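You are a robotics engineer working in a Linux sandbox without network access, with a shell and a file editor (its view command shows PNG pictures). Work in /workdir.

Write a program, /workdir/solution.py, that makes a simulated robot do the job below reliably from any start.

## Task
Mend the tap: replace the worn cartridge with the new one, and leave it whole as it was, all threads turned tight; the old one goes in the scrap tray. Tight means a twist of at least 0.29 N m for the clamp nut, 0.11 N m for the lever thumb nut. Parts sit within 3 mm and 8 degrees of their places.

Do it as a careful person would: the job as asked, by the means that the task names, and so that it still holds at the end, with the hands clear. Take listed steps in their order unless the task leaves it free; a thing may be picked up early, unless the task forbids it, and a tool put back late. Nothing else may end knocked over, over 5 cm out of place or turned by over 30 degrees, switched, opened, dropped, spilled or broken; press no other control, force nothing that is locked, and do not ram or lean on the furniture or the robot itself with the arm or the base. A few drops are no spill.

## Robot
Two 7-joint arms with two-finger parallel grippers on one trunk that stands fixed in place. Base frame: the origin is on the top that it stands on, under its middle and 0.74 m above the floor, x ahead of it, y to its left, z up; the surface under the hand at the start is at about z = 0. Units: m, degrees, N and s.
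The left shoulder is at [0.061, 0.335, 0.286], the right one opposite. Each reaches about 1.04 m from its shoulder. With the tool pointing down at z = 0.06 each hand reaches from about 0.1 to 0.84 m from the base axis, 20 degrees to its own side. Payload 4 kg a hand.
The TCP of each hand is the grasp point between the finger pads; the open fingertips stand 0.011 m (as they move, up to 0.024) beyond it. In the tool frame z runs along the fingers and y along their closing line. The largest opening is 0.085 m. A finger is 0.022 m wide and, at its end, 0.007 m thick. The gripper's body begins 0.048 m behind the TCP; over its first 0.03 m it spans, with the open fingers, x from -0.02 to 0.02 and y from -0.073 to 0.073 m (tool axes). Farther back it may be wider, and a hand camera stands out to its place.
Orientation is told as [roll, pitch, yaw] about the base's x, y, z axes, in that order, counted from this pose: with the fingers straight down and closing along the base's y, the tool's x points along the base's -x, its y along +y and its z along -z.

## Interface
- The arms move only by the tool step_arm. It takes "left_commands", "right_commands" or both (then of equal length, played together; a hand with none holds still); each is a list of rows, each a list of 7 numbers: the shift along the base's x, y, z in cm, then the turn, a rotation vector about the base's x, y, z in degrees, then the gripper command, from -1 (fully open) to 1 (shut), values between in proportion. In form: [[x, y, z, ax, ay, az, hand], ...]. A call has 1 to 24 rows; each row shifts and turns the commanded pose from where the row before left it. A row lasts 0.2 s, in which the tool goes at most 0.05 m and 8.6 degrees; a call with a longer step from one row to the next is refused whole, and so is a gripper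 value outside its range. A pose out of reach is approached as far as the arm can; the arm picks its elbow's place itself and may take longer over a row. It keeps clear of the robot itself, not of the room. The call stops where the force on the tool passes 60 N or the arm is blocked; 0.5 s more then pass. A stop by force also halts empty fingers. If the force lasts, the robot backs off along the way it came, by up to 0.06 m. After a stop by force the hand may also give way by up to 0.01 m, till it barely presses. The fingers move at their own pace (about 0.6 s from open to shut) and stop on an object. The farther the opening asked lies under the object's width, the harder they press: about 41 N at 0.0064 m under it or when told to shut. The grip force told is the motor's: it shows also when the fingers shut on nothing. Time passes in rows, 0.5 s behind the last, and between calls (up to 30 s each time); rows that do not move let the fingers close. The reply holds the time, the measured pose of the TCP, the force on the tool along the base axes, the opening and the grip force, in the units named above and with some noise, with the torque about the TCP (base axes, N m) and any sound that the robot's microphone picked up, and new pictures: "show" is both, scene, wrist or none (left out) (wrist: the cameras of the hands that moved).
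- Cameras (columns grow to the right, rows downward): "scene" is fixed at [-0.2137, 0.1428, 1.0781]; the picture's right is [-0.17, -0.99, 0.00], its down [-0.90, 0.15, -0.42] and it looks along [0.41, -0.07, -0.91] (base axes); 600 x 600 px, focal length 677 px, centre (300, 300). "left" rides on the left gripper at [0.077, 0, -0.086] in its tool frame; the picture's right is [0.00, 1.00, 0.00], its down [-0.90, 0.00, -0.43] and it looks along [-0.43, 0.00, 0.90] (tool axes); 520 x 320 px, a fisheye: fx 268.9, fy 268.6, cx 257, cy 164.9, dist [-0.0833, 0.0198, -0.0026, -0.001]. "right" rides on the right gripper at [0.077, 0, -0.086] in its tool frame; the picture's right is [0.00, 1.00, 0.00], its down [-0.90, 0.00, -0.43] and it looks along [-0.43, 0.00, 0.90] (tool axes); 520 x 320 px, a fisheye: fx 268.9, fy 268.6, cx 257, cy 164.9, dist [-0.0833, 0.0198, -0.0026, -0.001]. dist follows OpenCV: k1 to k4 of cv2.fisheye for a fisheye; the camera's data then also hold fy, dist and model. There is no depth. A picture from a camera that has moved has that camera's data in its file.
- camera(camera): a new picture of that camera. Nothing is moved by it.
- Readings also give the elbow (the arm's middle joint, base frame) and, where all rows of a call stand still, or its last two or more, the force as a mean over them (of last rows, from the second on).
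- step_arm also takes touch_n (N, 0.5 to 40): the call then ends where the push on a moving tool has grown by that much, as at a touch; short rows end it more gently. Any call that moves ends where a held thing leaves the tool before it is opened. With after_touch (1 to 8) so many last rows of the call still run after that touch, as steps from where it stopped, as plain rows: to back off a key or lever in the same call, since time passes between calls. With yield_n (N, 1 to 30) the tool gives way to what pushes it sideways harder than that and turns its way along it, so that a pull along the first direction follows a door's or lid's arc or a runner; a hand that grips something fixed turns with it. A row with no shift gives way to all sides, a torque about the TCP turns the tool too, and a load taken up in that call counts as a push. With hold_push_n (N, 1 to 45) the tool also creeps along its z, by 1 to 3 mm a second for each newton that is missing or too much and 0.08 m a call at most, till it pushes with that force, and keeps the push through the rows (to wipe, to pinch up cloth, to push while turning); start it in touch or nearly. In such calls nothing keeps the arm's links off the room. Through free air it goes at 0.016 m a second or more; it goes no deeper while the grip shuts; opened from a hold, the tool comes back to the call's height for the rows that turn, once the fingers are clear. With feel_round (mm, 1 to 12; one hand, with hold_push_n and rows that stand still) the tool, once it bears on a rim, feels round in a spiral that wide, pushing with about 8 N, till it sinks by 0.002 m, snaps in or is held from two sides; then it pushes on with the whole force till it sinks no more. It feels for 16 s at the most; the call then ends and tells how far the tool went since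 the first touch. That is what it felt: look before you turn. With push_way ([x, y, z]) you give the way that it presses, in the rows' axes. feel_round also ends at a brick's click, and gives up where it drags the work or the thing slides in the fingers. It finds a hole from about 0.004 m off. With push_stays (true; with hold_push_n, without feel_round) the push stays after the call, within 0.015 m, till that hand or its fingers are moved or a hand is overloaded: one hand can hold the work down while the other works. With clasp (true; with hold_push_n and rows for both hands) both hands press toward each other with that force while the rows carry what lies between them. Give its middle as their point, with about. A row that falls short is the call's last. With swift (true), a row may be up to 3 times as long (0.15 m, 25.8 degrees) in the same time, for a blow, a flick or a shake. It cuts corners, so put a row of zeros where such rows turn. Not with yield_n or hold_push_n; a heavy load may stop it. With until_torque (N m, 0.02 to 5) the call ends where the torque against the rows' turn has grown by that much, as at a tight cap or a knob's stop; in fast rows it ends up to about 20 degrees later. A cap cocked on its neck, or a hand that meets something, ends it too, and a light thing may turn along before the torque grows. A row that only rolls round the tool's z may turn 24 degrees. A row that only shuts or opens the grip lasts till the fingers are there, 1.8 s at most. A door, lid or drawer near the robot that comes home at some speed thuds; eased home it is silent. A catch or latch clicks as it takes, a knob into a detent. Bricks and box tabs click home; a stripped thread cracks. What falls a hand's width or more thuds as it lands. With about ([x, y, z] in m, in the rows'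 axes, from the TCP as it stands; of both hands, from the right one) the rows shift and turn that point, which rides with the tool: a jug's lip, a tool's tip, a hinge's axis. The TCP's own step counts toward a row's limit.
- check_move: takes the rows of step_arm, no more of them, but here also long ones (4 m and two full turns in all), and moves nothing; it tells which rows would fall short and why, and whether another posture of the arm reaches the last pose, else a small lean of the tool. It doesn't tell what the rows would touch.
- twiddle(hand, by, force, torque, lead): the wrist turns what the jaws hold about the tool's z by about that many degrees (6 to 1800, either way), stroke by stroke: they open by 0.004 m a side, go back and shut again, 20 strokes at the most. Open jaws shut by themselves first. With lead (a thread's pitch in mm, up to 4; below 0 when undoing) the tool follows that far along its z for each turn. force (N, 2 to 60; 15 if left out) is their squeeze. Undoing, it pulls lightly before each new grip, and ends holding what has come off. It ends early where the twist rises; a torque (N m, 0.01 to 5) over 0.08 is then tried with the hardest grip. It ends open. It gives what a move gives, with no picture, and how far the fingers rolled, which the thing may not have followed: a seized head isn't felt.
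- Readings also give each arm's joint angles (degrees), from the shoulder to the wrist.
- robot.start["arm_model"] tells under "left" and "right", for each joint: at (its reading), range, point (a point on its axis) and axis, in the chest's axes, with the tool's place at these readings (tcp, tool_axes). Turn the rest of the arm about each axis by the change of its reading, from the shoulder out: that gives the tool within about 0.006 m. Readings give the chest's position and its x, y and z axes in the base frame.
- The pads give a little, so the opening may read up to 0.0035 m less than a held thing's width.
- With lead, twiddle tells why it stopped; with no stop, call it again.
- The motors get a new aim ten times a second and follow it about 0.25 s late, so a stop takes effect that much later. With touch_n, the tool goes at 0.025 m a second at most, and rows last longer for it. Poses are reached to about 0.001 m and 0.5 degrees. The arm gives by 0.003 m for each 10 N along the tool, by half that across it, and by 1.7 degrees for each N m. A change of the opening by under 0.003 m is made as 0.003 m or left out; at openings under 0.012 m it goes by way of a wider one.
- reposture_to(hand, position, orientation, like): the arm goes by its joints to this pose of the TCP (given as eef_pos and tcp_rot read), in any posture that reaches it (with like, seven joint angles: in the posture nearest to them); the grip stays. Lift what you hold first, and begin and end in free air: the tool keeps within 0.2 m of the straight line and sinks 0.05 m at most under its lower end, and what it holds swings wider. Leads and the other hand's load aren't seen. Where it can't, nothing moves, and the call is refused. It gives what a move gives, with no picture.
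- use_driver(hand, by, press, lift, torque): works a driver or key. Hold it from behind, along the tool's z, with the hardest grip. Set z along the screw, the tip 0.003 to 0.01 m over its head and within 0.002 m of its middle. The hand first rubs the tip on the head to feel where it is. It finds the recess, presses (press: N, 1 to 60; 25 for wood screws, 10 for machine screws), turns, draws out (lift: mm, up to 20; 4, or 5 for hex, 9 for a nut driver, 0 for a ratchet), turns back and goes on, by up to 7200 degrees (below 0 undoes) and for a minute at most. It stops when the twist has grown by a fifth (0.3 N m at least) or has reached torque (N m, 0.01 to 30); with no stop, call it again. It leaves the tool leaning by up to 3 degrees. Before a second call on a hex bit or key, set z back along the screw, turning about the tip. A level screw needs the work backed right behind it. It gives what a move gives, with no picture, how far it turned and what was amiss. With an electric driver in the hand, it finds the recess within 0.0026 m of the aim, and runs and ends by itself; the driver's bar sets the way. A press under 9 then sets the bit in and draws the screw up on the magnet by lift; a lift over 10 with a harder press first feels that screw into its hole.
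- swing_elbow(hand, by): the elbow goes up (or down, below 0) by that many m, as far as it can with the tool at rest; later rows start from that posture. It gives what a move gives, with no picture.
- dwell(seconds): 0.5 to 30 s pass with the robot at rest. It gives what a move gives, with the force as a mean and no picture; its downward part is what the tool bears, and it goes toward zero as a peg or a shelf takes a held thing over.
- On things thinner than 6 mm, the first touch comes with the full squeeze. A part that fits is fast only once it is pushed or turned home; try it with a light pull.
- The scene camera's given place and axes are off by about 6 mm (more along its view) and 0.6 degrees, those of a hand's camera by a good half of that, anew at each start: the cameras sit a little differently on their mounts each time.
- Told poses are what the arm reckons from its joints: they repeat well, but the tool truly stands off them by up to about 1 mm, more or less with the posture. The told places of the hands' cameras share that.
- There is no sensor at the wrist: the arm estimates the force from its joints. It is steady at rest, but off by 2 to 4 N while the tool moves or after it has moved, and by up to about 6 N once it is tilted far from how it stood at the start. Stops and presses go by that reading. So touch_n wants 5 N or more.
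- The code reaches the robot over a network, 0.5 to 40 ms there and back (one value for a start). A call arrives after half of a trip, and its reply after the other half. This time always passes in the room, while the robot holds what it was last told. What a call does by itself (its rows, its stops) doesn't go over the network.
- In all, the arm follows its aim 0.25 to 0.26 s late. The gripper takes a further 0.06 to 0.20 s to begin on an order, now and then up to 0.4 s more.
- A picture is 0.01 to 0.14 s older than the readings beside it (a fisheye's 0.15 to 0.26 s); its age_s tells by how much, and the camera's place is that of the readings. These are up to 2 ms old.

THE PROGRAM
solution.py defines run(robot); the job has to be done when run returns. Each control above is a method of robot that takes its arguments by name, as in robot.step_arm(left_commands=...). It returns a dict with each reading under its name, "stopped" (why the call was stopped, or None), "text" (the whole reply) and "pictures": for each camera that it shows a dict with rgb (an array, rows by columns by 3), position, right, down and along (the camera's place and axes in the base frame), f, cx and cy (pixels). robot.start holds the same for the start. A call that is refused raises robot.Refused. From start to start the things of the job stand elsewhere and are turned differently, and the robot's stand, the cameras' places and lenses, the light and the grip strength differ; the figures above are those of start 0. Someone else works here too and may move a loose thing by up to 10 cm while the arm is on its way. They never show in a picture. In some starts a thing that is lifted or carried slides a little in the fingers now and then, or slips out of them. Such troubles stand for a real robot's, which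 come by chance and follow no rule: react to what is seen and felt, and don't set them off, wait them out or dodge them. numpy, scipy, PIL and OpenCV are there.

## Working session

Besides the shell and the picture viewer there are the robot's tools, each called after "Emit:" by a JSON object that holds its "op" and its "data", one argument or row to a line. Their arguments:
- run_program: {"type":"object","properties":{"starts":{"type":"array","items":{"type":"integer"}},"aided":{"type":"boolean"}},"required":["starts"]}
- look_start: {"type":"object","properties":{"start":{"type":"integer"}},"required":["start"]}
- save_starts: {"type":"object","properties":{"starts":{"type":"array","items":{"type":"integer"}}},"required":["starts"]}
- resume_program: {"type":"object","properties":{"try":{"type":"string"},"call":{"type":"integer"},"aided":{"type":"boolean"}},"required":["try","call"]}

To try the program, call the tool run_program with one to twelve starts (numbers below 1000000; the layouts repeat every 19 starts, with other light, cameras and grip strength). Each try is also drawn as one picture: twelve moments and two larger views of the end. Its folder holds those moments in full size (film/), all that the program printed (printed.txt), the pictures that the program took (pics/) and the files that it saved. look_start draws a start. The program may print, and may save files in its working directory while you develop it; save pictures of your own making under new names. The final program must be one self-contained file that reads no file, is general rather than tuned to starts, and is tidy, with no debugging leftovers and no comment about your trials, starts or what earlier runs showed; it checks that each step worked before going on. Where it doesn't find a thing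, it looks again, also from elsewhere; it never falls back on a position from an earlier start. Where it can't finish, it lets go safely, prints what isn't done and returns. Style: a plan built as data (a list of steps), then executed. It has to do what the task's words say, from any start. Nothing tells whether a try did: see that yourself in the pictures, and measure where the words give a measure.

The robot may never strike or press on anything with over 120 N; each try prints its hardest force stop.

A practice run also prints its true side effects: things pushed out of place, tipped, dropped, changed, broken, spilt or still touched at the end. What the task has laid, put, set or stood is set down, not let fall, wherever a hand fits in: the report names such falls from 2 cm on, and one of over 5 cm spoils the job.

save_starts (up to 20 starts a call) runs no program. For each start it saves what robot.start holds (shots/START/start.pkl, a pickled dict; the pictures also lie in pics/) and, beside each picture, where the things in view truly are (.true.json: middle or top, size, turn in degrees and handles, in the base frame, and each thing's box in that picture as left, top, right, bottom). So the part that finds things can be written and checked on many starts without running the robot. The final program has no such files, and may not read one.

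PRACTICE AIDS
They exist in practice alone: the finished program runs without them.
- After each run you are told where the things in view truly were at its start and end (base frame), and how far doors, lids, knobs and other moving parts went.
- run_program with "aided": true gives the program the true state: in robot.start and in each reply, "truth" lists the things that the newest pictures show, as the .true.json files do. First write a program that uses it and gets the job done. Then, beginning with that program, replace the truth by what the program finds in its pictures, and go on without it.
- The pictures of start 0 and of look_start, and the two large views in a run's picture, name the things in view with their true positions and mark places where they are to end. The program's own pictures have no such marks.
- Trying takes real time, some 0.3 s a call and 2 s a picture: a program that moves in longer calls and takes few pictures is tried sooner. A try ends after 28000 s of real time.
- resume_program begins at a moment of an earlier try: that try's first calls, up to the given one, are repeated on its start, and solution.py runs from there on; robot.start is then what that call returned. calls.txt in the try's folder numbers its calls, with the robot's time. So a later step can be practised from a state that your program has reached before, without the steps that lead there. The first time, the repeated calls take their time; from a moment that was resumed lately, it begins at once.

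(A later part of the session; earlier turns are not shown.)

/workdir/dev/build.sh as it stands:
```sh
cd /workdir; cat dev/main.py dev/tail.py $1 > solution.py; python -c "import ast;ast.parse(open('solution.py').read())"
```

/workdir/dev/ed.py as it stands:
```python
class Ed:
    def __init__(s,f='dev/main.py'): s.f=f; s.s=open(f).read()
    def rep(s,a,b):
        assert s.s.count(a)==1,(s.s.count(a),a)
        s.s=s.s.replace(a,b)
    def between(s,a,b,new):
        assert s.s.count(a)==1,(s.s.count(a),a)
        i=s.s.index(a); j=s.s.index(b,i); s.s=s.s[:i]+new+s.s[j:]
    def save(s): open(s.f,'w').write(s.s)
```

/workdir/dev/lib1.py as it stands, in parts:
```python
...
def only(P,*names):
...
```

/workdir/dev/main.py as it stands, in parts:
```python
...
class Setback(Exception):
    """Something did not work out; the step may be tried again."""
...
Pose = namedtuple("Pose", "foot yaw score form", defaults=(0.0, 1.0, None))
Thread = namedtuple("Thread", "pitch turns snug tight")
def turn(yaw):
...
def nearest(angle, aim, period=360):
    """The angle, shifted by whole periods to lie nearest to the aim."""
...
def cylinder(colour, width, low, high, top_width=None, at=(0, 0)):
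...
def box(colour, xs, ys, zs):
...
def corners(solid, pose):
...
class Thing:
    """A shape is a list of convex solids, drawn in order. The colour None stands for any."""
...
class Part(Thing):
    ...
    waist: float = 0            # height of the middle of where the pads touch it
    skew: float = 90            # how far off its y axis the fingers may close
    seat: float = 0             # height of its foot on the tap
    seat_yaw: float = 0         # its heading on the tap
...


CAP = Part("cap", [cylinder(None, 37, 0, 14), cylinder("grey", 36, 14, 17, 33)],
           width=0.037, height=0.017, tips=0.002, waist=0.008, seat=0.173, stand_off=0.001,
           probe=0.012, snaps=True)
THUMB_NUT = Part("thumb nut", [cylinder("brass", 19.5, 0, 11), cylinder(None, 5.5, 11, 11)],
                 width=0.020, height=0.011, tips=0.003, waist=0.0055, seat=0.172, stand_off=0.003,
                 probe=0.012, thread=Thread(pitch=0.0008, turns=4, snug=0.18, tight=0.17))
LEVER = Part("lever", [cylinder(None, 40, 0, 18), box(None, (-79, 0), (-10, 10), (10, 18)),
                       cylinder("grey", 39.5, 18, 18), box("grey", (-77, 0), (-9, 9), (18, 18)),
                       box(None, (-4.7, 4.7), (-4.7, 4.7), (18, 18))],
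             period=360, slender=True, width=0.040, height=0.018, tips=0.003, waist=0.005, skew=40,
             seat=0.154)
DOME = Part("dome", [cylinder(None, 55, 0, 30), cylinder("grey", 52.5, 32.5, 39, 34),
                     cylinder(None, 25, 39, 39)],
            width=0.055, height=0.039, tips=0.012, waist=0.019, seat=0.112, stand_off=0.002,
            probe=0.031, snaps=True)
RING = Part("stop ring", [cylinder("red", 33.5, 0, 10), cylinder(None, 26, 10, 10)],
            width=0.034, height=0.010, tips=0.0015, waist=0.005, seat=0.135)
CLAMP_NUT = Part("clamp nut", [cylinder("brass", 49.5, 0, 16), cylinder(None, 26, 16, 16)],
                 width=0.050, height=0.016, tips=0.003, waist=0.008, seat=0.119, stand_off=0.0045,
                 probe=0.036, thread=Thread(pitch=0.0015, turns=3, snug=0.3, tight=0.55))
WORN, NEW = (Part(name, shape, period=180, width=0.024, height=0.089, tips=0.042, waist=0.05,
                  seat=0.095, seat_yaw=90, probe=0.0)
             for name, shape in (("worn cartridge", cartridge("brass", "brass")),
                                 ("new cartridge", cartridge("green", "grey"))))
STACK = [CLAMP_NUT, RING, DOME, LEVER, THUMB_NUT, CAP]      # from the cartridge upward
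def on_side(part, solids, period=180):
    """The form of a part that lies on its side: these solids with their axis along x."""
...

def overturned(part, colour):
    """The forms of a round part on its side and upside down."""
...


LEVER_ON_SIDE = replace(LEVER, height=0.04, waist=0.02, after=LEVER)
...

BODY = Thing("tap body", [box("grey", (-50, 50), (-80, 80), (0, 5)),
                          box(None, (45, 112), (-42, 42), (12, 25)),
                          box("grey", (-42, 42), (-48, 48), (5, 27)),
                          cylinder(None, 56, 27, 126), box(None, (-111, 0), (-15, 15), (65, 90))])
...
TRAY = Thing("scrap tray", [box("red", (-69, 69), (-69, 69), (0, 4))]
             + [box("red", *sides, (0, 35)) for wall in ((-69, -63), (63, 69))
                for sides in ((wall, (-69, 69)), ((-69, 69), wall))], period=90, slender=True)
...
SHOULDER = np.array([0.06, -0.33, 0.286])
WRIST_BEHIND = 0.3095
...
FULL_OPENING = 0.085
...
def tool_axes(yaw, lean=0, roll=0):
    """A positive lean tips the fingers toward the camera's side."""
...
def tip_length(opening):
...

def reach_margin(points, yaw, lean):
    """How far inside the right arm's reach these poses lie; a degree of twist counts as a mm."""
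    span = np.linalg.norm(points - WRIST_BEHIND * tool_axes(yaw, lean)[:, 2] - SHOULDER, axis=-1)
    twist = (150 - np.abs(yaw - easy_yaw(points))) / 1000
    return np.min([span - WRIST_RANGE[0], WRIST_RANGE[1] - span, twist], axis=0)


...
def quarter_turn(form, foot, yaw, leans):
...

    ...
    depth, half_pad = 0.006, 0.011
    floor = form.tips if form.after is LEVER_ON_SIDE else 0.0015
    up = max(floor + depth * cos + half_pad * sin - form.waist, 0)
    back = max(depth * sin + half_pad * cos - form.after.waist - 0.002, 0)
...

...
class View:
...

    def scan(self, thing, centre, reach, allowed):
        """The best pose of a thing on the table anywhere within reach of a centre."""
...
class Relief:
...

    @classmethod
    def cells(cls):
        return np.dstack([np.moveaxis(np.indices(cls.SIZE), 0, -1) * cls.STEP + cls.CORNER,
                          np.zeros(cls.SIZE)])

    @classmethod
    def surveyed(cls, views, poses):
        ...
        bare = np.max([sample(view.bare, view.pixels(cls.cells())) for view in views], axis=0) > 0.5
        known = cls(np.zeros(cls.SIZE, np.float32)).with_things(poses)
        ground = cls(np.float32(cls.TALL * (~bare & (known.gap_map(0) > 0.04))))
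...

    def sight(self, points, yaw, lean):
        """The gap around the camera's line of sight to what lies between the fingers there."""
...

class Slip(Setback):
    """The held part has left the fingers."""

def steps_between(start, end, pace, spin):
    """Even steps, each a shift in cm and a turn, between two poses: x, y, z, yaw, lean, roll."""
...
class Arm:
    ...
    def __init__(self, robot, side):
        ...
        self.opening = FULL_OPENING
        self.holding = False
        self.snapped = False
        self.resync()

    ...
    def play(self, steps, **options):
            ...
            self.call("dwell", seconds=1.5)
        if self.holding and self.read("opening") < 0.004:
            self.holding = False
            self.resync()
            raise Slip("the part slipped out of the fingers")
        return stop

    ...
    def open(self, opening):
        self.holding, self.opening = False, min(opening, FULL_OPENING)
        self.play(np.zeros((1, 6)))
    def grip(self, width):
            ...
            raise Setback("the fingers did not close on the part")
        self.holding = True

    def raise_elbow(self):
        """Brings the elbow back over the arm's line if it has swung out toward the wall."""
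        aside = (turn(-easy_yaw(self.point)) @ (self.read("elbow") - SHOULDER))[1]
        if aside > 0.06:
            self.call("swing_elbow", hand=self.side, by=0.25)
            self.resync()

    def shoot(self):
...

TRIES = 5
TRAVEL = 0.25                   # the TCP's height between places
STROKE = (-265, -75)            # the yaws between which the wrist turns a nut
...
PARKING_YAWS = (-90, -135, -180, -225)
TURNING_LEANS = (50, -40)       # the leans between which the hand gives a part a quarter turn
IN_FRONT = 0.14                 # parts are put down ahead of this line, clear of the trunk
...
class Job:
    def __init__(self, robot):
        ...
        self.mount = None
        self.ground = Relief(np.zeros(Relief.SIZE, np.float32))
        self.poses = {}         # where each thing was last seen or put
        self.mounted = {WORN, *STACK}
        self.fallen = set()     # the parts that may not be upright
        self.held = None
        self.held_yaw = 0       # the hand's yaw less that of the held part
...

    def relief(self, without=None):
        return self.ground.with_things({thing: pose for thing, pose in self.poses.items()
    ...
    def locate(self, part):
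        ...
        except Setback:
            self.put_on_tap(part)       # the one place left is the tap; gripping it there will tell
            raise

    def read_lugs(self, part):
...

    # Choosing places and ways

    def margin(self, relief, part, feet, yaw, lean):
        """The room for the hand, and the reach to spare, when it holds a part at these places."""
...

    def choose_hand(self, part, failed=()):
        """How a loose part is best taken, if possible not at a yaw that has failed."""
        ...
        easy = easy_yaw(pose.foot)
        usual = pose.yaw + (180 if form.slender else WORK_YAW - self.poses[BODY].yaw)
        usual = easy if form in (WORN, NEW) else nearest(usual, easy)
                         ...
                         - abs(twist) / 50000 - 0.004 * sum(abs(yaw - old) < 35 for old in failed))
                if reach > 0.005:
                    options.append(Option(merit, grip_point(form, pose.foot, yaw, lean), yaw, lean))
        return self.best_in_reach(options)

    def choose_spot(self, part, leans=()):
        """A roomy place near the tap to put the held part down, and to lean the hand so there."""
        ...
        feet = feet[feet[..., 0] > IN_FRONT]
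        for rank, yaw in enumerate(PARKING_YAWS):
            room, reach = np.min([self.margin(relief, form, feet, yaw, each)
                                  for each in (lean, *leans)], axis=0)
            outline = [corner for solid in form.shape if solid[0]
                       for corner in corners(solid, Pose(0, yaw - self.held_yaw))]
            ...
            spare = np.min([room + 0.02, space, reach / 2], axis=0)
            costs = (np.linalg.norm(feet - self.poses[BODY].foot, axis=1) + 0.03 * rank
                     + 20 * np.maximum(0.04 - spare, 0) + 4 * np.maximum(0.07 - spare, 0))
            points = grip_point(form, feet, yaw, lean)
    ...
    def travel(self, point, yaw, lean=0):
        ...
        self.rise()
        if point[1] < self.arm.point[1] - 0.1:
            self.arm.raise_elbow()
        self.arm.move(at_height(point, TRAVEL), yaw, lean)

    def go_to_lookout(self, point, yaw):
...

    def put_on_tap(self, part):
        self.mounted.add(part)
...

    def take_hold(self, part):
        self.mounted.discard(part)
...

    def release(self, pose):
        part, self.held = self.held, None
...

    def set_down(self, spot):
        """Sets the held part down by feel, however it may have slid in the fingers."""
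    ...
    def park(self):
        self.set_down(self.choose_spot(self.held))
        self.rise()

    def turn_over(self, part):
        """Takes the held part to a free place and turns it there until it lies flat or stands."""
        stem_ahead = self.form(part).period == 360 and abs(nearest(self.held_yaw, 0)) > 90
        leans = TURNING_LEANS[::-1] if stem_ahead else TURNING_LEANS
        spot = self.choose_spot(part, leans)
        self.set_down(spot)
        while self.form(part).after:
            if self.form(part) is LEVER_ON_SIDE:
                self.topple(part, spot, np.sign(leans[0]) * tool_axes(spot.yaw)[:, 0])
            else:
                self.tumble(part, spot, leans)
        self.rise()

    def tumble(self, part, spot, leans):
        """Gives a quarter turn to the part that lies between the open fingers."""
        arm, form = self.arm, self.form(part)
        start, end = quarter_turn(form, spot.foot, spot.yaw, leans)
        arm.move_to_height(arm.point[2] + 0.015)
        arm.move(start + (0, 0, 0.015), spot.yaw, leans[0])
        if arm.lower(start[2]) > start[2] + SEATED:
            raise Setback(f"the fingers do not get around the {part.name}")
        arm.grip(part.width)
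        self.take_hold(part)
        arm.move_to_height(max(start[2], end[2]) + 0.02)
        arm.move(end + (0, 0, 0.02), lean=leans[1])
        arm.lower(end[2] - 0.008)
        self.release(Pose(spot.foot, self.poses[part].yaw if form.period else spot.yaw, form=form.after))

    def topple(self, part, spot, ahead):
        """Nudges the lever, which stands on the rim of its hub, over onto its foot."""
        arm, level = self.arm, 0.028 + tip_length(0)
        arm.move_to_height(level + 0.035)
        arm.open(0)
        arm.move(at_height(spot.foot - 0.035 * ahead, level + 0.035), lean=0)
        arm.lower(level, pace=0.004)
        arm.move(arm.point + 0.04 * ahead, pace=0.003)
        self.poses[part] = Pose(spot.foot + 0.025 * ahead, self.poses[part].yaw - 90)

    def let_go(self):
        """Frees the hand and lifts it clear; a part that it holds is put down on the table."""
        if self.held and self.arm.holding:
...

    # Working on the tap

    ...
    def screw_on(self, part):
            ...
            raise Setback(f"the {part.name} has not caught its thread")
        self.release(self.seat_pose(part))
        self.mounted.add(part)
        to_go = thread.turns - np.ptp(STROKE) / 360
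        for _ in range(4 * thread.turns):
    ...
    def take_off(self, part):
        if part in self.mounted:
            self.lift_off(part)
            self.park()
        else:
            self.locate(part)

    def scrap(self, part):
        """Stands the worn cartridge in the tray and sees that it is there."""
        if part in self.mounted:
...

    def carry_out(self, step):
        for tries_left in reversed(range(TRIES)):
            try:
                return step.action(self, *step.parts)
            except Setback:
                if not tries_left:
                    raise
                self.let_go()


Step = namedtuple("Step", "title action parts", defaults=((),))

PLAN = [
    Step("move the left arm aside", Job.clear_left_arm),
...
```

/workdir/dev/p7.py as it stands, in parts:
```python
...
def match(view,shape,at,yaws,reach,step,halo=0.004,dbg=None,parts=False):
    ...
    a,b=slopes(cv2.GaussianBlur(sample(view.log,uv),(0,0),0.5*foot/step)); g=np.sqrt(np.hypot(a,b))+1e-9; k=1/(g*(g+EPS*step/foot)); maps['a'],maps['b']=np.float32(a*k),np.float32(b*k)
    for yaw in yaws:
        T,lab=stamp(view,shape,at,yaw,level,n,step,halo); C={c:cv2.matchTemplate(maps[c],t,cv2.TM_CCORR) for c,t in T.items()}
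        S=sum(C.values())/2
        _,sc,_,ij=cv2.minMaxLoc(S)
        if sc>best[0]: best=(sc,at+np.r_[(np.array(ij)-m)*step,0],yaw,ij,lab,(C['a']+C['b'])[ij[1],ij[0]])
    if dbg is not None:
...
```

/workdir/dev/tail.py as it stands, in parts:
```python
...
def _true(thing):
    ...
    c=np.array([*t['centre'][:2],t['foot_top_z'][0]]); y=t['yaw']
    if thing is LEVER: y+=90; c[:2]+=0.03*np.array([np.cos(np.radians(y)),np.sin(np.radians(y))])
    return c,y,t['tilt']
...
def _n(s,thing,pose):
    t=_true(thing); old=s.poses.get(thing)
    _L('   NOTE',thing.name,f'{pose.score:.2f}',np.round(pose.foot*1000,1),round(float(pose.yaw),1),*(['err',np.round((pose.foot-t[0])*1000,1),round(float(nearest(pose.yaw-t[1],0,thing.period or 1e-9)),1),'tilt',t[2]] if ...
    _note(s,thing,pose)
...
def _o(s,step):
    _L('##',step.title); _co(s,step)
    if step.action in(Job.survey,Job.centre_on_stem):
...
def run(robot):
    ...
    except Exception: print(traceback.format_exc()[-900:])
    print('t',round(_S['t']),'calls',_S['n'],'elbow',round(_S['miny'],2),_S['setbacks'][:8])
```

```bash
cd /workdir; cp dev/main.py dev/main_v2.py; cat > dev/e1.py <<'E'
import sys; sys.path.insert(0,'dev')
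from ed import Ed
e=Ed()
e.rep('''    skew: float = 90            # how far off its y axis the fingers may close
''','''    facing: float = 180         # the hand's yaw less its own in the best grip, if it is slender
    skew: float = 90            # how far the hand may be turned from that
    bore: float = 0             # radius of a rim that shows on one of its two faces only
''')
e.rep('''           width=0.037, height=0.017, tips=0.002, waist=0.008, seat=0.173, stand_off=0.001,
           probe=0.012, snaps=True)''','''           width=0.037, height=0.017, tips=0.002, waist=0.008, bore=0.0105, seat=0.173,
           stand_off=0.001, probe=0.012, snaps=True)''')
e.rep('''                 width=0.020, height=0.011, tips=0.003, waist=0.0055, seat=0.172, stand_off=0.003,
                 probe=0.012, thread=Thread(pitch=0.0008, turns=4, snug=0.18, tight=0.17))''','''                 width=0.020, height=0.011, tips=0.003, waist=0.0055, bore=0.004, seat=0.172,
                 stand_off=0.003, probe=0.012,
                 thread=Thread(pitch=0.0008, turns=4, snug=0.18, tight=0.17))''')
e.rep('''            width=0.055, height=0.039, tips=0.012, waist=0.019, seat=0.112, stand_off=0.002,
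            probe=0.031, snaps=True)''','''            width=0.055, height=0.039, tips=0.012, waist=0.019, bore=0.0125, seat=0.112,
            stand_off=0.002, probe=0.031, snaps=True)''')
e.rep('''                 width=0.050, height=0.016, tips=0.003, waist=0.008, seat=0.119, stand_off=0.0045,
                 probe=0.036, thread=Thread(pitch=0.0015, turns=3, snug=0.3, tight=0.55))''','''                 width=0.050, height=0.016, tips=0.003, waist=0.008, bore=0.0215, seat=0.119,
                 stand_off=0.0045, probe=0.036,
                 thread=Thread(pitch=0.0015, turns=3, snug=0.3, tight=0.55))''')
e.between('def overturned(part, colour):','BODY = Thing(','''def on_edge(part, colour):
    """The same for a part like a wheel. Chrome mirrors the table on all but its crest."""
    width, height = 1000 * part.width - 0.5, 1000 * part.height
    if colour != "grey":
        return on_side(part, [cylinder(colour, width, 0, height)])
    crest = box(colour, [0.33 * width], (-0.375 * width, 0.375 * width), (0, height))
    return on_side(part, [cylinder(None, width, 0, height), crest])


def upside_down(part, **changes):
    return replace(part, waist=part.height - part.waist, after=ON_SIDE[part], **changes)


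ON_SIDE = {
    CAP: on_edge(CAP, "grey"), THUMB_NUT: on_edge(THUMB_NUT, "brass"), DOME: on_edge(DOME, "grey"),
    RING: on_edge(RING, "red"), CLAMP_NUT: on_edge(CLAMP_NUT, "brass"),
    LEVER: replace(LEVER, width=0.018, height=0.04, tips=0.012, waist=0.02, skew=0, after=LEVER,
                   shape=[box(None, (-20, 20), (-9, 9), (0, 40)),
                          box("grey", (-15, 15), (-9, 9), [33]),
                          box("grey", (-77, -15), (-4, 4), [25])]),
    **{part: on_side(part, part.shape[:1] + part.shape[2:], period=360) for part in (WORN, NEW)}}
UPSIDE_DOWN = {
    **{part: upside_down(part) for part in (CAP, THUMB_NUT, CLAMP_NUT)},
    DOME: upside_down(DOME, shape=[cylinder(None, 55, 9, 39), cylinder("grey", 54, 39, 39),
                                   cylinder(None, 25, 2, 2)]),
    LEVER: upside_down(LEVER, tips=0.0095, facing=90, skew=0,
                       shape=[box(None, (-79, 0), (-10, 10), (0, 8)),
                              box("grey", (-77, -20), (-9, 9), [8]), LEVER.shape[0],
                              LEVER.shape[2], LEVER.shape[4]])}
RED_DOT = box(None, range(-73, -60), range(-8, 9), [18])    # where it may be on the lever's top

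''')
e.rep('''    floor = form.tips if form.after is LEVER_ON_SIDE else 0.0015
''','''    floor = form.tips if form is UPSIDE_DOWN[LEVER] else 0.0015
''')
e.rep('''def reach_margin(points, yaw, lean):
    """How far inside the right arm's reach these poses lie; a degree of twist counts as a mm."""
    span = np.linalg.norm(points - WRIST_BEHIND * tool_axes(yaw, lean)[:, 2] - SHOULDER, axis=-1)
''','''def wrist(points, yaw, lean):
    return points - WRIST_BEHIND * tool_axes(yaw, lean)[:, 2]


def reach_margin(points, yaw, lean):
    """How far inside the right arm's reach these poses lie; a degree of twist counts as a mm."""
    span = np.linalg.norm(wrist(points, yaw, lean) - SHOULDER, axis=-1)
''')
e.rep('''    def scan(self, thing, centre, reach, allowed):''','''    def read_lugs(self, part, pose):
        """The pose of a standing cartridge, whose heading shows from straight above only."""
        pose = self.match(part.shape, pose, np.arange(0, 180, 3), 0.005, 0.0004)
        return self.match(part.shape, pose, np.arange(-6, 7) / 2, 0.001, 0.00025)

    def faces_up(self, part, pose):
        """Tells from straight above whether a part that lies flat shows its top."""
        pose = self.refine(part, pose)
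        if part is LEVER:
            return sample(self.colours["red"], self.pixels(corners(RED_DOT, pose)[None])).max() > 0.3
        rims = np.array([corners(cylinder(None, 2000 * part.bore * scale, 0, 0), pose)
                         for scale in (0.89, 1.11)]) + (0, 0, part.height)
        inner, outer = sample(self.shades, self.pixels(rims)).mean(axis=2)
        return (np.median(np.abs(outer - inner)) > 0.2) == (part is DOME)

    def scan(self, thing, centre, reach, allowed):''')
e.rep('''    def sight(self, points, yaw, lean):''','''    def hides(self, points, eye):
        """Whether something stands between these points and the eye."""
        rays = np.linspace(points, np.broadcast_to(eye, points.shape), 40)[2:]
        return (self.look_up(self.heights, rays) > rays[..., 2]).any(axis=0)

    def sight(self, points, yaw, lean):''')
e.rep('''    @classmethod
    def surveyed(cls''','''    @classmethod
    def flat(cls):
        return cls(np.zeros(cls.SIZE, np.float32))

    @classmethod
    def surveyed(cls''')
e.rep("known = cls(np.zeros(cls.SIZE, np.float32)).with_things(poses)","known = cls.flat().with_things(poses)")
e.rep("self.ground = Relief(np.zeros(Relief.SIZE, np.float32))","self.ground = Relief.flat()")
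e.between('class Slip(Setback):','def steps_between','')
e.rep('''        self.holding = False
        self.snapped = False
''','''        self.gripped = 0        # the width of what the fingers hold
        self.snapped = False
''')
e.rep('''        if self.holding and self.read("opening") < 0.004:
            self.holding = False
            self.resync()
            raise Slip("the part slipped out of the fingers")
''','''        width = self.read("opening")
        if self.gripped and abs(width - self.gripped) > 0.004:
            self.gripped = width if width > 0.004 else 0
            self.resync()
            raise Setback("the part slipped in the fingers")
''')
e.rep("self.holding, self.opening = False, min(opening, FULL_OPENING)","self.gripped, self.opening = 0, min(opening, FULL_OPENING)")
e.rep('''        self.holding = True

''','''        self.gripped = self.read("opening")

''')
e.rep('''        aside = (turn(-easy_yaw(self.point)) @ (self.read("elbow") - SHOULDER))[1]
        if aside > 0.06:
            self.call("swing_elbow", hand=self.side, by=0.25)
            self.resync()
''','''        line = easy_yaw(wrist(self.point, self.yaw, self.lean))
        if (turn(-line) @ (self.read("elbow") - SHOULDER))[1] > 0.06:
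            self.call("swing_elbow", hand=self.side, by=0.25)
            self.resync()

    def glide(self, point, yaw, lean):
        """Goes to a pose; a change of lean is made in stages, with an eye on the elbow."""
        stages = int(abs(lean - self.lean) / 20) + 1
        for *point, yaw, lean in np.linspace(self.pose[:5], np.r_[point, yaw, lean], stages + 1)[1:]:
            if wrist(point, yaw, lean)[1] < wrist(self.point, self.yaw, self.lean)[1] - 0.05:
                self.raise_elbow()
            self.move(point, yaw, lean)
''')
e.rep('TRIES = 5\n','TRIES = 8\n')
e.rep('''TURNING_LEANS =''','''TURNING_YAWS = range(-330, 0, 15)
TURNING_LEANS =''')
e.rep('''        self.fallen = set()     # the parts that may not be upright
''','''        self.doubtful = set()   # the parts that may have fallen over
''')
e.between('    def relief(self, without=None):','    # Choosing places and ways','''    def relief(self, without=None, ground=None):
        return (ground or self.ground).with_things({thing: pose for thing, pose in self.poses.items()
                                                    if thing is not without})

    def scan(self, view, thing, centre=(0.3, 0.05, 0), reach=0.4):
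        """Searches a view for a thing, leaving out the places that other things take up or hide."""
        relief, known = self.relief(without=thing), self.relief(without=thing, ground=Relief.flat())

        def allowed(feet):
            return (relief.gap(feet, 0.005) > 0.005) & ~known.hides(feet + (0, 0, 0.01), view.origin)

        fallen = [forms[thing] for forms in (ON_SIDE, UPSIDE_DOWN)
                  if thing in forms and thing in self.doubtful]
        pose = best_of([view.scan(form, centre, reach, allowed) for form in (thing, *fallen)])
        floor = relief.look_up(relief.heights, pose.foot)
        if pose.score and 0 < floor < 0.01:
            pose = view.refine(pose.form, pose._replace(foot=at_height(pose.foot, floor)))
        return pose

    def search(self, thing, views=()):
        """Finds a thing in the views at hand, or else from one lookout after the other."""
        pose = best_of([self.scan(view, thing) for view in views])
        for point, yaw in reversed(LOOKOUTS):
            if pose.score > GOOD_MATCH:
                break
            self.go_to_lookout(point, yaw)
            pose = self.scan(self.look(), thing)
        if pose.score <= GOOD_MATCH:
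            raise Setback(f"the {thing.name} is not to be seen")
        self.note(thing, pose)

    def note(self, thing, pose):
        """Keeps a new pose; a round part is taken to have kept its heading."""
        if not (pose.form or thing).period and thing in self.poses:
            pose = pose._replace(yaw=self.poses[thing].yaw)
        self.poses[thing] = pose

    def sightings(self, part):
        """What looks most like a loose part: from above its last place, then from the lookouts."""
        hand = self.choose_hand(part)
        if hand:
            self.travel(hand.point, hand.yaw, hand.lean)
            yield self.scan(self.look(), part, self.poses[part].foot, 0.2)
        self.doubtful.add(part)
        for point, yaw in reversed(LOOKOUTS):
            self.go_to_lookout(point, yaw)
            yield self.scan(self.look(), part)

    def locate(self, part):
        """Finds a loose part. Tells whether it could also be made out just how it lies."""
        for pose in self.sightings(part):
            if pose.score > GOOD_MATCH:
                self.note(part, pose)
                if part is not NEW and part not in self.doubtful:
                    return True
                if not self.hover(part):
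                    return False
                if self.examine(part):
                    return True
        self.put_on_tap(part)           # the one place left is the tap; gripping it there will tell
        self.mounted.discard(part)
        self.lift_off(part)
        self.park()
        return False

    def hover(self, part):
        """Brings the camera straight above a part. Tells whether that could be done."""
        form, relief, options = self.form(part), self.relief(), []
        outline = np.vstack([corners(solid, self.poses[part]) for solid in form.shape])
        middle = (outline.min(axis=0) + outline.max(axis=0)) / 2
        aim = self.mount[:3] - (np.ptp(outline[:, :2], axis=0).max() / 4, 0, 0)
        for yaw, above in product(easy_yaw(middle) + np.arange(-120, 121, 10), (0.07, 0.11, 0.15)):
            point = at_height(middle - tool_axes(yaw) @ aim, form.height + above)
            margin = min(relief.clearance(point, yaw, 0, self.arm.opening),
                         reach_margin(at_height(point, TRAVEL), yaw, 0), 0.025)
            if margin > 0.005:
                options.append(Option(margin - abs(yaw - self.arm.yaw) / 1e5 - above / 10, point, yaw))
        best = self.best_in_reach(options)
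        if best:
            self.travel(best.point, best.yaw)
            self.arm.move(best.point)
        return bool(best)

    def examine(self, part):
        """Sees from straight above how a part lies. Tells whether it is there at all."""
        view, pose = self.look(), self.poses[part]
        if part in self.doubtful:
            pose = self.scan(view, part, pose.foot, 0)
            if part in UPSIDE_DOWN and pose.form is not ON_SIDE[part]:
                pose = view.refine(part if view.faces_up(part, pose) else UPSIDE_DOWN[part], pose)
        if pose.form is NEW:
            pose = view.read_lugs(part, pose)
        if pose.score <= GOOD_MATCH:
            return False
        self.note(part, pose)
        if self.form(part) is part:
            self.doubtful.discard(part)
        return True

''')
e.rep('''        self.put_on_tap(part)           # the one place left is the tap; gripping it there will tell
        self.mounted.discard(part)
''','''        self.poses[part] = self.seat_pose(part)     # the one place left; a grip there will tell
''')
e.between('    def margin(self, relief','    def choose_hand','''    def margin(self, relief, part, feet, yaw, lean, up_to=TRAVEL):
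        """The room for the hand, and the reach to spare, when it holds a part at these places."""
        points = grip_point(part, feet, yaw, lean)
        reach = np.minimum(reach_margin(points, yaw, lean),
                           reach_margin(at_height(points, up_to), yaw, lean))
        room = np.minimum(relief.clearance(points, yaw, lean, part.width + 0.02),
                          relief.sight(points, yaw, lean) + 0.004)
        return room, reach

    def best_in_reach(self, options, leans=()):
        """The best option to which the robot can go up, across and down, and lean so there."""
        risen = np.r_[at_height(self.arm.point, max(self.arm.point[2], TRAVEL)), self.arm.pose[3:]]
        options = sorted(options, key=lambda option: -option.merit)
        for _ in range(100):
            if not options:
                break
            best = options[0]
            way = [np.r_[at_height(best.point, TRAVEL), best.yaw, best.lean, 0]]
            way += [np.r_[best.point, best.yaw, lean, 0] for lean in (best.lean, *leans)]
            if self.arm.can_follow(risen, *way):
                return best
            options = [other for other in options if (other.yaw, other.lean) != (best.yaw, best.lean)
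                       or np.abs(other.point - best.point).max() > 0.025]
        return None

''')
e.rep("usual = pose.yaw + (180 if form.slender","usual = pose.yaw + (form.facing if form.slender")
e.rep('''                if reach > 0.005:
                    options.append(Option(merit, grip_point''','''                if reach > 0.005 and room > -0.01:
                    options.append(Option(merit, grip_point''')
e.rep('''    def choose_spot(self, part, leans=()):''','''    def choose_spot(self, part, yaws, leans=()):''')
e.rep('''        for rank, yaw in enumerate(PARKING_YAWS):
            room, reach = np.min([self.margin(relief, form, feet, yaw, each)
                                  for each in (lean, *leans)], axis=0)
''','''        for yaw in yaws:
            room, reach = np.min([self.margin(relief, form, feet, yaw, each) for each in {0, lean}]
                                 + [self.margin(relief, form, feet, yaw, each, up_to=0.08)
                                    for each in leans], axis=0)
''')
e.rep("axis=1) + 0.03 * rank\n","axis=1) + abs(yaw - WORK_YAW) / 1500\n")
e.rep('''        if point[1] < self.arm.point[1] - 0.1:
            self.arm.raise_elbow()
        self.arm.move(at_height(point, TRAVEL), yaw, lean)
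''','''        self.arm.glide(at_height(point, TRAVEL), yaw, lean)
''')
e.between('    def put_on_tap(self, part):','    def take_hold','')
e.between('    def release(self, pose):','    def set_down','''    def release(self, pose, gap=0.015):
        part, self.held = self.held, None
        self.arm.open(self.form(part).width + gap)
        self.poses[part] = pose

    def leave_on_tap(self, part):
        self.mounted.add(part)
        self.release(self.seat_pose(part))

    def pick(self, part, failed):
        """Closes in on a loose part, watching it, and grips it. Tells whether it stayed put."""
        arm, best = self.arm, self.choose_hand(part, failed)
        if not best:
            raise Setback(f"the {part.name} is out of reach")
        form, point, yaw = self.form(part), best.point, best.yaw
        arm.opening = form.width + 0.02
        self.travel(point, yaw, best.lean)
        clear = form.height - form.tips + 0.006
        arm.move_to_height(point[2] + clear + 0.03)
        for above in np.linspace(clear, 0, int(clear / 0.03) + 2):
            if arm.lower(point[2] + above, pace=0.004) > point[2] + above + SEATED:
                return False
            pose = self.look().refine(form, self.poses[part])
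            if pose.score > GOOD_MATCH:
                yaw += pose.yaw - self.poses[part].yaw
                self.note(part, pose)
                point = grip_point(form, pose.foot, yaw, best.lean)
                arm.move(point + (0, 0, above), yaw, best.lean)
            elif part not in self.doubtful:
                return False
        arm.grip(form.width)
        self.take_hold(part)
        return True

    def fetch(self, part):
        """Ends with the part upright in an upright hand, and its heading known."""
        failed = []
        for _ in range(TRIES):
            self.arm.opening = part.width + 0.02
            certain = self.locate(part)
            if not self.pick(part, failed):
                failed.append(self.arm.yaw)
                self.doubtful.add(part)
            elif self.form(part) is ON_SIDE[part] or (certain and self.form(part) is not part):
                self.turn_over(part)
            elif certain and abs(self.arm.lean) < 3:
                return
            else:
                self.park()
        raise Setback(f"the {part.name} could not be picked up")

''')
e.rep("self.set_down(self.choose_spot(self.held))","self.set_down(self.choose_spot(self.held, PARKING_YAWS))")
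e.between('    def turn_over(self, part):','    # Working on the tap','''    def turn_over(self, part):
        """Takes the held part to a free place and turns it there until it lies flat or stands."""
        stem_ahead = part in (WORN, NEW) and abs(nearest(self.held_yaw, 0)) > 90
        leans = TURNING_LEANS[::-1] if stem_ahead else TURNING_LEANS
        spot = self.choose_spot(part, TURNING_YAWS, leans)
        self.set_down(spot)
        while self.form(part).after:
            if self.form(part) is ON_SIDE[LEVER]:
                self.topple(part, np.sign(leans[0]) * tool_axes(spot.yaw)[:, 0])
            else:
                self.tumble(part, spot, leans)
        self.rise()

    def tumble(self, part, spot, leans):
        """Gives a quarter turn to the part that lies between the open fingers."""
        arm, form = self.arm, self.form(part)
        start, end = quarter_turn(form, spot.foot, spot.yaw, leans)
        arm.move_to_height(arm.point[2] + 0.005)
        arm.glide(start + (0, 0, 0.005), spot.yaw, leans[0])
        if arm.lower(start[2]) > start[2] + SEATED:
            raise Setback(f"the fingers do not get around the {part.name}")
        arm.grip(form.width)
        self.take_hold(part)
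        arm.move_to_height(max(start[2], end[2]) + 0.015)
        arm.glide(end + (0, 0, 0.015), spot.yaw, leans[1])
        arm.lower(end[2] - 0.008)
        yaw = self.poses[part].yaw if form.period else spot.yaw
        self.release(Pose(spot.foot, yaw, form=form.after), gap=0.01)

    def topple(self, part, toward):
        """Nudges the lever, which stands on the rim of its hub, over onto one of its faces."""
        arm, pose, level = self.arm, self.poses[part], 0.028 + tip_length(0)
        ahead = turn(pose.yaw)[:, 1] * np.copysign(1, turn(pose.yaw)[:, 1] @ toward)
        arm.move_to_height(level + 0.035)
        arm.open(0)
        arm.glide(at_height(pose.foot - 0.035 * ahead, level + 0.035), arm.yaw, 0)
        arm.lower(level, pace=0.004)
        arm.move(arm.point + 0.04 * ahead, pace=0.003)
        self.poses[part] = Pose(pose.foot + 0.025 * ahead, pose.yaw)

    def let_go(self):
        """Frees the hand and lifts it clear; a part that it still holds is put down."""
        arm, part = self.arm, self.held
        if not part:
            if arm.gripped:
                arm.open(arm.gripped + 0.015)
        elif not arm.gripped:
            self.release(Pose(at_height(arm.point, 0), arm.yaw - self.held_yaw))
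        elif (abs(arm.gripped - part.width) > 0.004
              and np.hypot(*(arm.point - self.poses[BODY].foot)[:2]) < 0.01):
            arm.lower(grip_point(part, self.seat_pose(part).foot)[2])
            self.leave_on_tap(part)
        else:
            self.park()
        self.rise()

''')
e.rep('''        self.release(self.seat_pose(part))
        self.mounted.add(part)
        to_go''','''        self.leave_on_tap(part)
        to_go''')
e.rep('''            self.release(self.seat_pose(part))
            self.mounted.add(part)
''','''            self.leave_on_tap(part)
''')
e.rep('''            self.lift_off(part)
        else:
            self.fetch(part)
        for _ in range(3):
''','''            self.lift_off(part)
        elif self.locate(part) and self.in_tray(part):
            return
        else:
            self.fetch(part)
        for _ in range(3):
''')
e.rep('''    def scrap(self, part):''','''    def in_tray(self, part):
        tray = self.poses[TRAY]
        return np.abs(turn(-tray.yaw) @ (self.poses[part].foot - tray.foot)).max() < 0.06

    def scrap(self, part):''')
e.between('    def carry_out(self, step):','Step = namedtuple','''    def carry_out(self, step):
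        for attempt in range(TRIES):
            try:
                if attempt:
                    self.let_go()
                return step.action(self, *step.parts)
            except Setback:
                if attempt == TRIES - 1:
                    raise
                self.doubtful.update(step.parts)


''')
e.save()
E
python dev/e1.py && python -c "
import sys; sys.path.insert(0,'dev'); import main"; awk 'length>101{print FILENAME":"FNR": "length}' dev/main.py | wc -l
```

```text
5
```

```bash
cd /workdir; cat > dev/e2.py <<'E'
import sys; sys.path.insert(0,'dev')
from ed import Ed
e=Ed()
e.rep("if part in UPSIDE_DOWN and pose.form is not ON_SIDE[part]:","if part in UPSIDE_DOWN and pose.form in (part, UPSIDE_DOWN[part]):")
e.save()
e=Ed('dev/tail.py')
e.rep("_L('   NOTE',thing.name,f'{pose.score:.2f}',","_L('   NOTE',thing.name,f'{pose.score:.2f}','side' if pose.form in ON_SIDE.values() else 'inv' if pose.form in UPSIDE_DOWN.values() else 'up',")
e.rep("'MOVED' if old and np.linalg.norm(old.foot-pose.foot)>0.012 else '')","'MOVED' if old and np.linalg.norm(old.foot-pose.foot)>0.012 else '','@'+sys._getframe(1).f_code.co_name,_S['n'])")
e.rep("    if thing is LEVER: y+=90; c[:2]+=0.03","    if thing is LEVER: y+=90; c[:2]+=(0.03 if t['tilt']<45 else -0.03 if t['tilt']>135 else 0)")
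e.rep("_S['setbacks'][:8])","len(_S['setbacks']),'setbacks')")
e.rep("    _L('##',step.title); _co(s,step)","    _S['job']=s; _L('##',step.title); _co(s,step)")
e.save()
E
python dev/e2.py
cat > dev/x3.py <<'E'


# ======== drop injection
import os, zlib
_D=dict(due=None,plan=None,rng=None); _RATE=0.3
_th=Job.take_hold
def _t(s,part):
    _th(s,part); who=sys._getframe(1).f_code.co_name; _D['due']=None
    if _D['plan'] is None:
        rng=_D['rng']=np.random.default_rng(zlib.crc32(s.robot.start['pictures']['scene']['rgb'].tobytes()))
        _D['plan']={(p,w) for p in (*STACK,WORN,NEW) for w in ('lift_off','pick') if rng.random()<_RATE and (p,w) not in((WORN,'pick'),(NEW,'lift_off'))}
    if (part,who) in _D['plan'] and part not in s.doubtful:
        _D['plan'].discard((part,who)); _D['due']=_D['rng'].uniform(0.4,3.5)+(who=='lift_off'); _D['part']=part
Job.take_hold=_t
_play=Arm.play
def _p(s,steps,**o):
    if _D['due'] is not None and s.gripped and not o:
        k=max(int(_D['due']/0.2),0)
        if k<len(steps):
            _D['due']=None; w=s.gripped
            rows=s.commands(list(steps[:k+2]))['right_commands']
            for r in rows[k:]: r[6]=float(1-2*(w+0.004)/FULL_OPENING)
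            if len(rows)<k+2: rows.append([0,0,0,0,0,0,rows[-1][6]])
            s.call('step_arm',right_commands=rows); _L('   DROP',_D['part'].name,np.round(s.read('eef_pos')*1000),_S['n'])
            _play(s,np.zeros((1,6)))
            return 'left the tool'
        _D['due']-=0.2*len(steps)+0.5
    elif o.get('touch_n'): _D['due']=None
    return _play(s,steps,**o)
Arm.play=_p
E
cat > dev/t9.py <<'E'
import sys; sys.path.insert(0,'dev')
from off import *
for nm,part in (('thumb',THUMB_NUT),('cap',CAP),('clamp',CLAMP_NUT),('dome',DOME)):
    for st in ('up','inv'):
        out=[]
        for f in sorted(glob.glob(f'runs/032_*/d_{nm}_{st}_*.pkl')):
            P=load(f); v=View(shot(P),P['mount']); t=truth(P,part) or Pose(P['foot'])
            pose=v.refine(part,Pose(at_height(t.foot,0)))
            rims = np.array([corners(cylinder(None, 2000 * part.bore * scale, 0, 0), pose) for scale in (0.89, 1.11)]) + (0, 0, part.height)
            inner, outer = sample(v.shades, v.pixels(rims)).mean(axis=2)
            out.append((f[-5],round(float(np.median(np.abs(outer-inner))),2)))
        print(nm,st,' '.join(f'{a}:{b}' for a,b in sorted(out)))
E
python dev/t9.py
```

```text
thumb up 0:0.06 0:0.09 0:0.09 1:0.04 1:0.08 1:0.09 2:0.02 2:0.03 2:0.05 3:0.02 3:0.02 3:0.03
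thumb inv 0:0.22 0:0.23 0:0.23 0:0.24 1:0.2 1:0.24 1:0.26 1:0.29 2:0.29 2:0.33 2:0.34 2:0.44 3:0.45 3:0.46 3:0.49 3:0.51
cap up 0:0.0 0:0.01 0:0.02 1:0.0 1:0.01 1:0.01 2:0.02 2:0.04 2:0.04 3:0.04 3:0.05 3:0.05
cap inv 0:0.02 0:0.26 0:0.27 1:0.08 1:0.21 1:0.31 2:0.23 2:0.24 2:0.39 3:0.81 3:1.15 3:1.47
clamp up 0:0.05 1:0.03 2:0.03 3:0.04
clamp inv 0:0.3 1:0.37 2:0.42 3:0.6
dome up 0:0.9 0:1.07 0:1.11 1:0.9 1:1.12 1:1.17 2:1.08 2:1.09 2:1.37 3:1.21 3:1.26 3:1.53
dome inv 0:0.04 0:0.04 0:0.06 0:0.09 1:0.04 1:0.04 1:0.05 1:0.08 2:0.17 2:0.18 2:0.2 2:0.23 3:0.09 3:0.11 3:0.12 3:0.14
```

```bash
cd /workdir; cat > dev/e2.py <<'E'
import sys; sys.path.insert(0,'dev')
from ed import Ed
e=Ed()
e.rep("        return (np.median(np.abs(outer - inner)) > 0.2) == (part is DOME)\n","        step = np.median(np.abs(outer - inner))\n        return step > 0.5 if part is DOME else step < 0.2\n")
e.save()
E
python dev/e2.py; bash dev/build.sh dev/x3.py; cat > dev/sum.py <<'E'
import sys,glob,re,os
for d in sorted(sum((glob.glob(a) for a in sys.argv[1:]),[])):
    print('==',os.path.basename(d),open(d+'/printed.txt').read().strip().replace('\n',' | ')[:90] if os.path.exists(d+'/printed.txt') else '')
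    out=[]; hot=False; title=''; prev=None
    def flush():
        if hot: print('  ',title,':',' '.join(out)[:420])
    for l in open(d+'/log.txt'):
        if l.startswith('##'): flush(); out=[]; hot=False; title=l[3:].strip().replace('the ','').replace('take off','off')[:18]; prev=None
        elif 'DROP' in l: hot=True; out.append('DROP'+l.split()[-1])
        elif 'SETBACK' in l:
            hot=True
            if not(out and out[-1].startswith('DROP')): out.append('['+l.strip()[8:].replace('the ','')[:34]+']')
        elif 'NOTE' in l and ('@examine' in l or '@locate' in l):
            m=re.match(r'   NOTE \D+ (\d\.\d+) (\w+)',l); t=re.search(r'tilt (\d+)',l); er=re.search(r'err \[ *(\S+) +(\S+)',l)
            e=round((float(er[1])**2+float(er[2])**2)**.5) if er else -1
            if m[2]!='up': hot=True
            out.append(f"{'X' if '@examine' in l else 'L'}{m[2]}{m[1][1:]}/{t[1] if t else '?'}"+(f'e{e}' if e>5 else ''))
        elif l[0].isdigit():
            w=l.split()[1]
            for k in ('tumble','topple','park'):
                if k in w and prev!=k: out.append(k[:4]); prev=k
            if 'leant' in l or 'blocked' in l: hot=True; out.append('!!HIT'+l.split()[0])
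            if 'locate' in w: prev=None
    flush()
E
```

```text
(no output)
```

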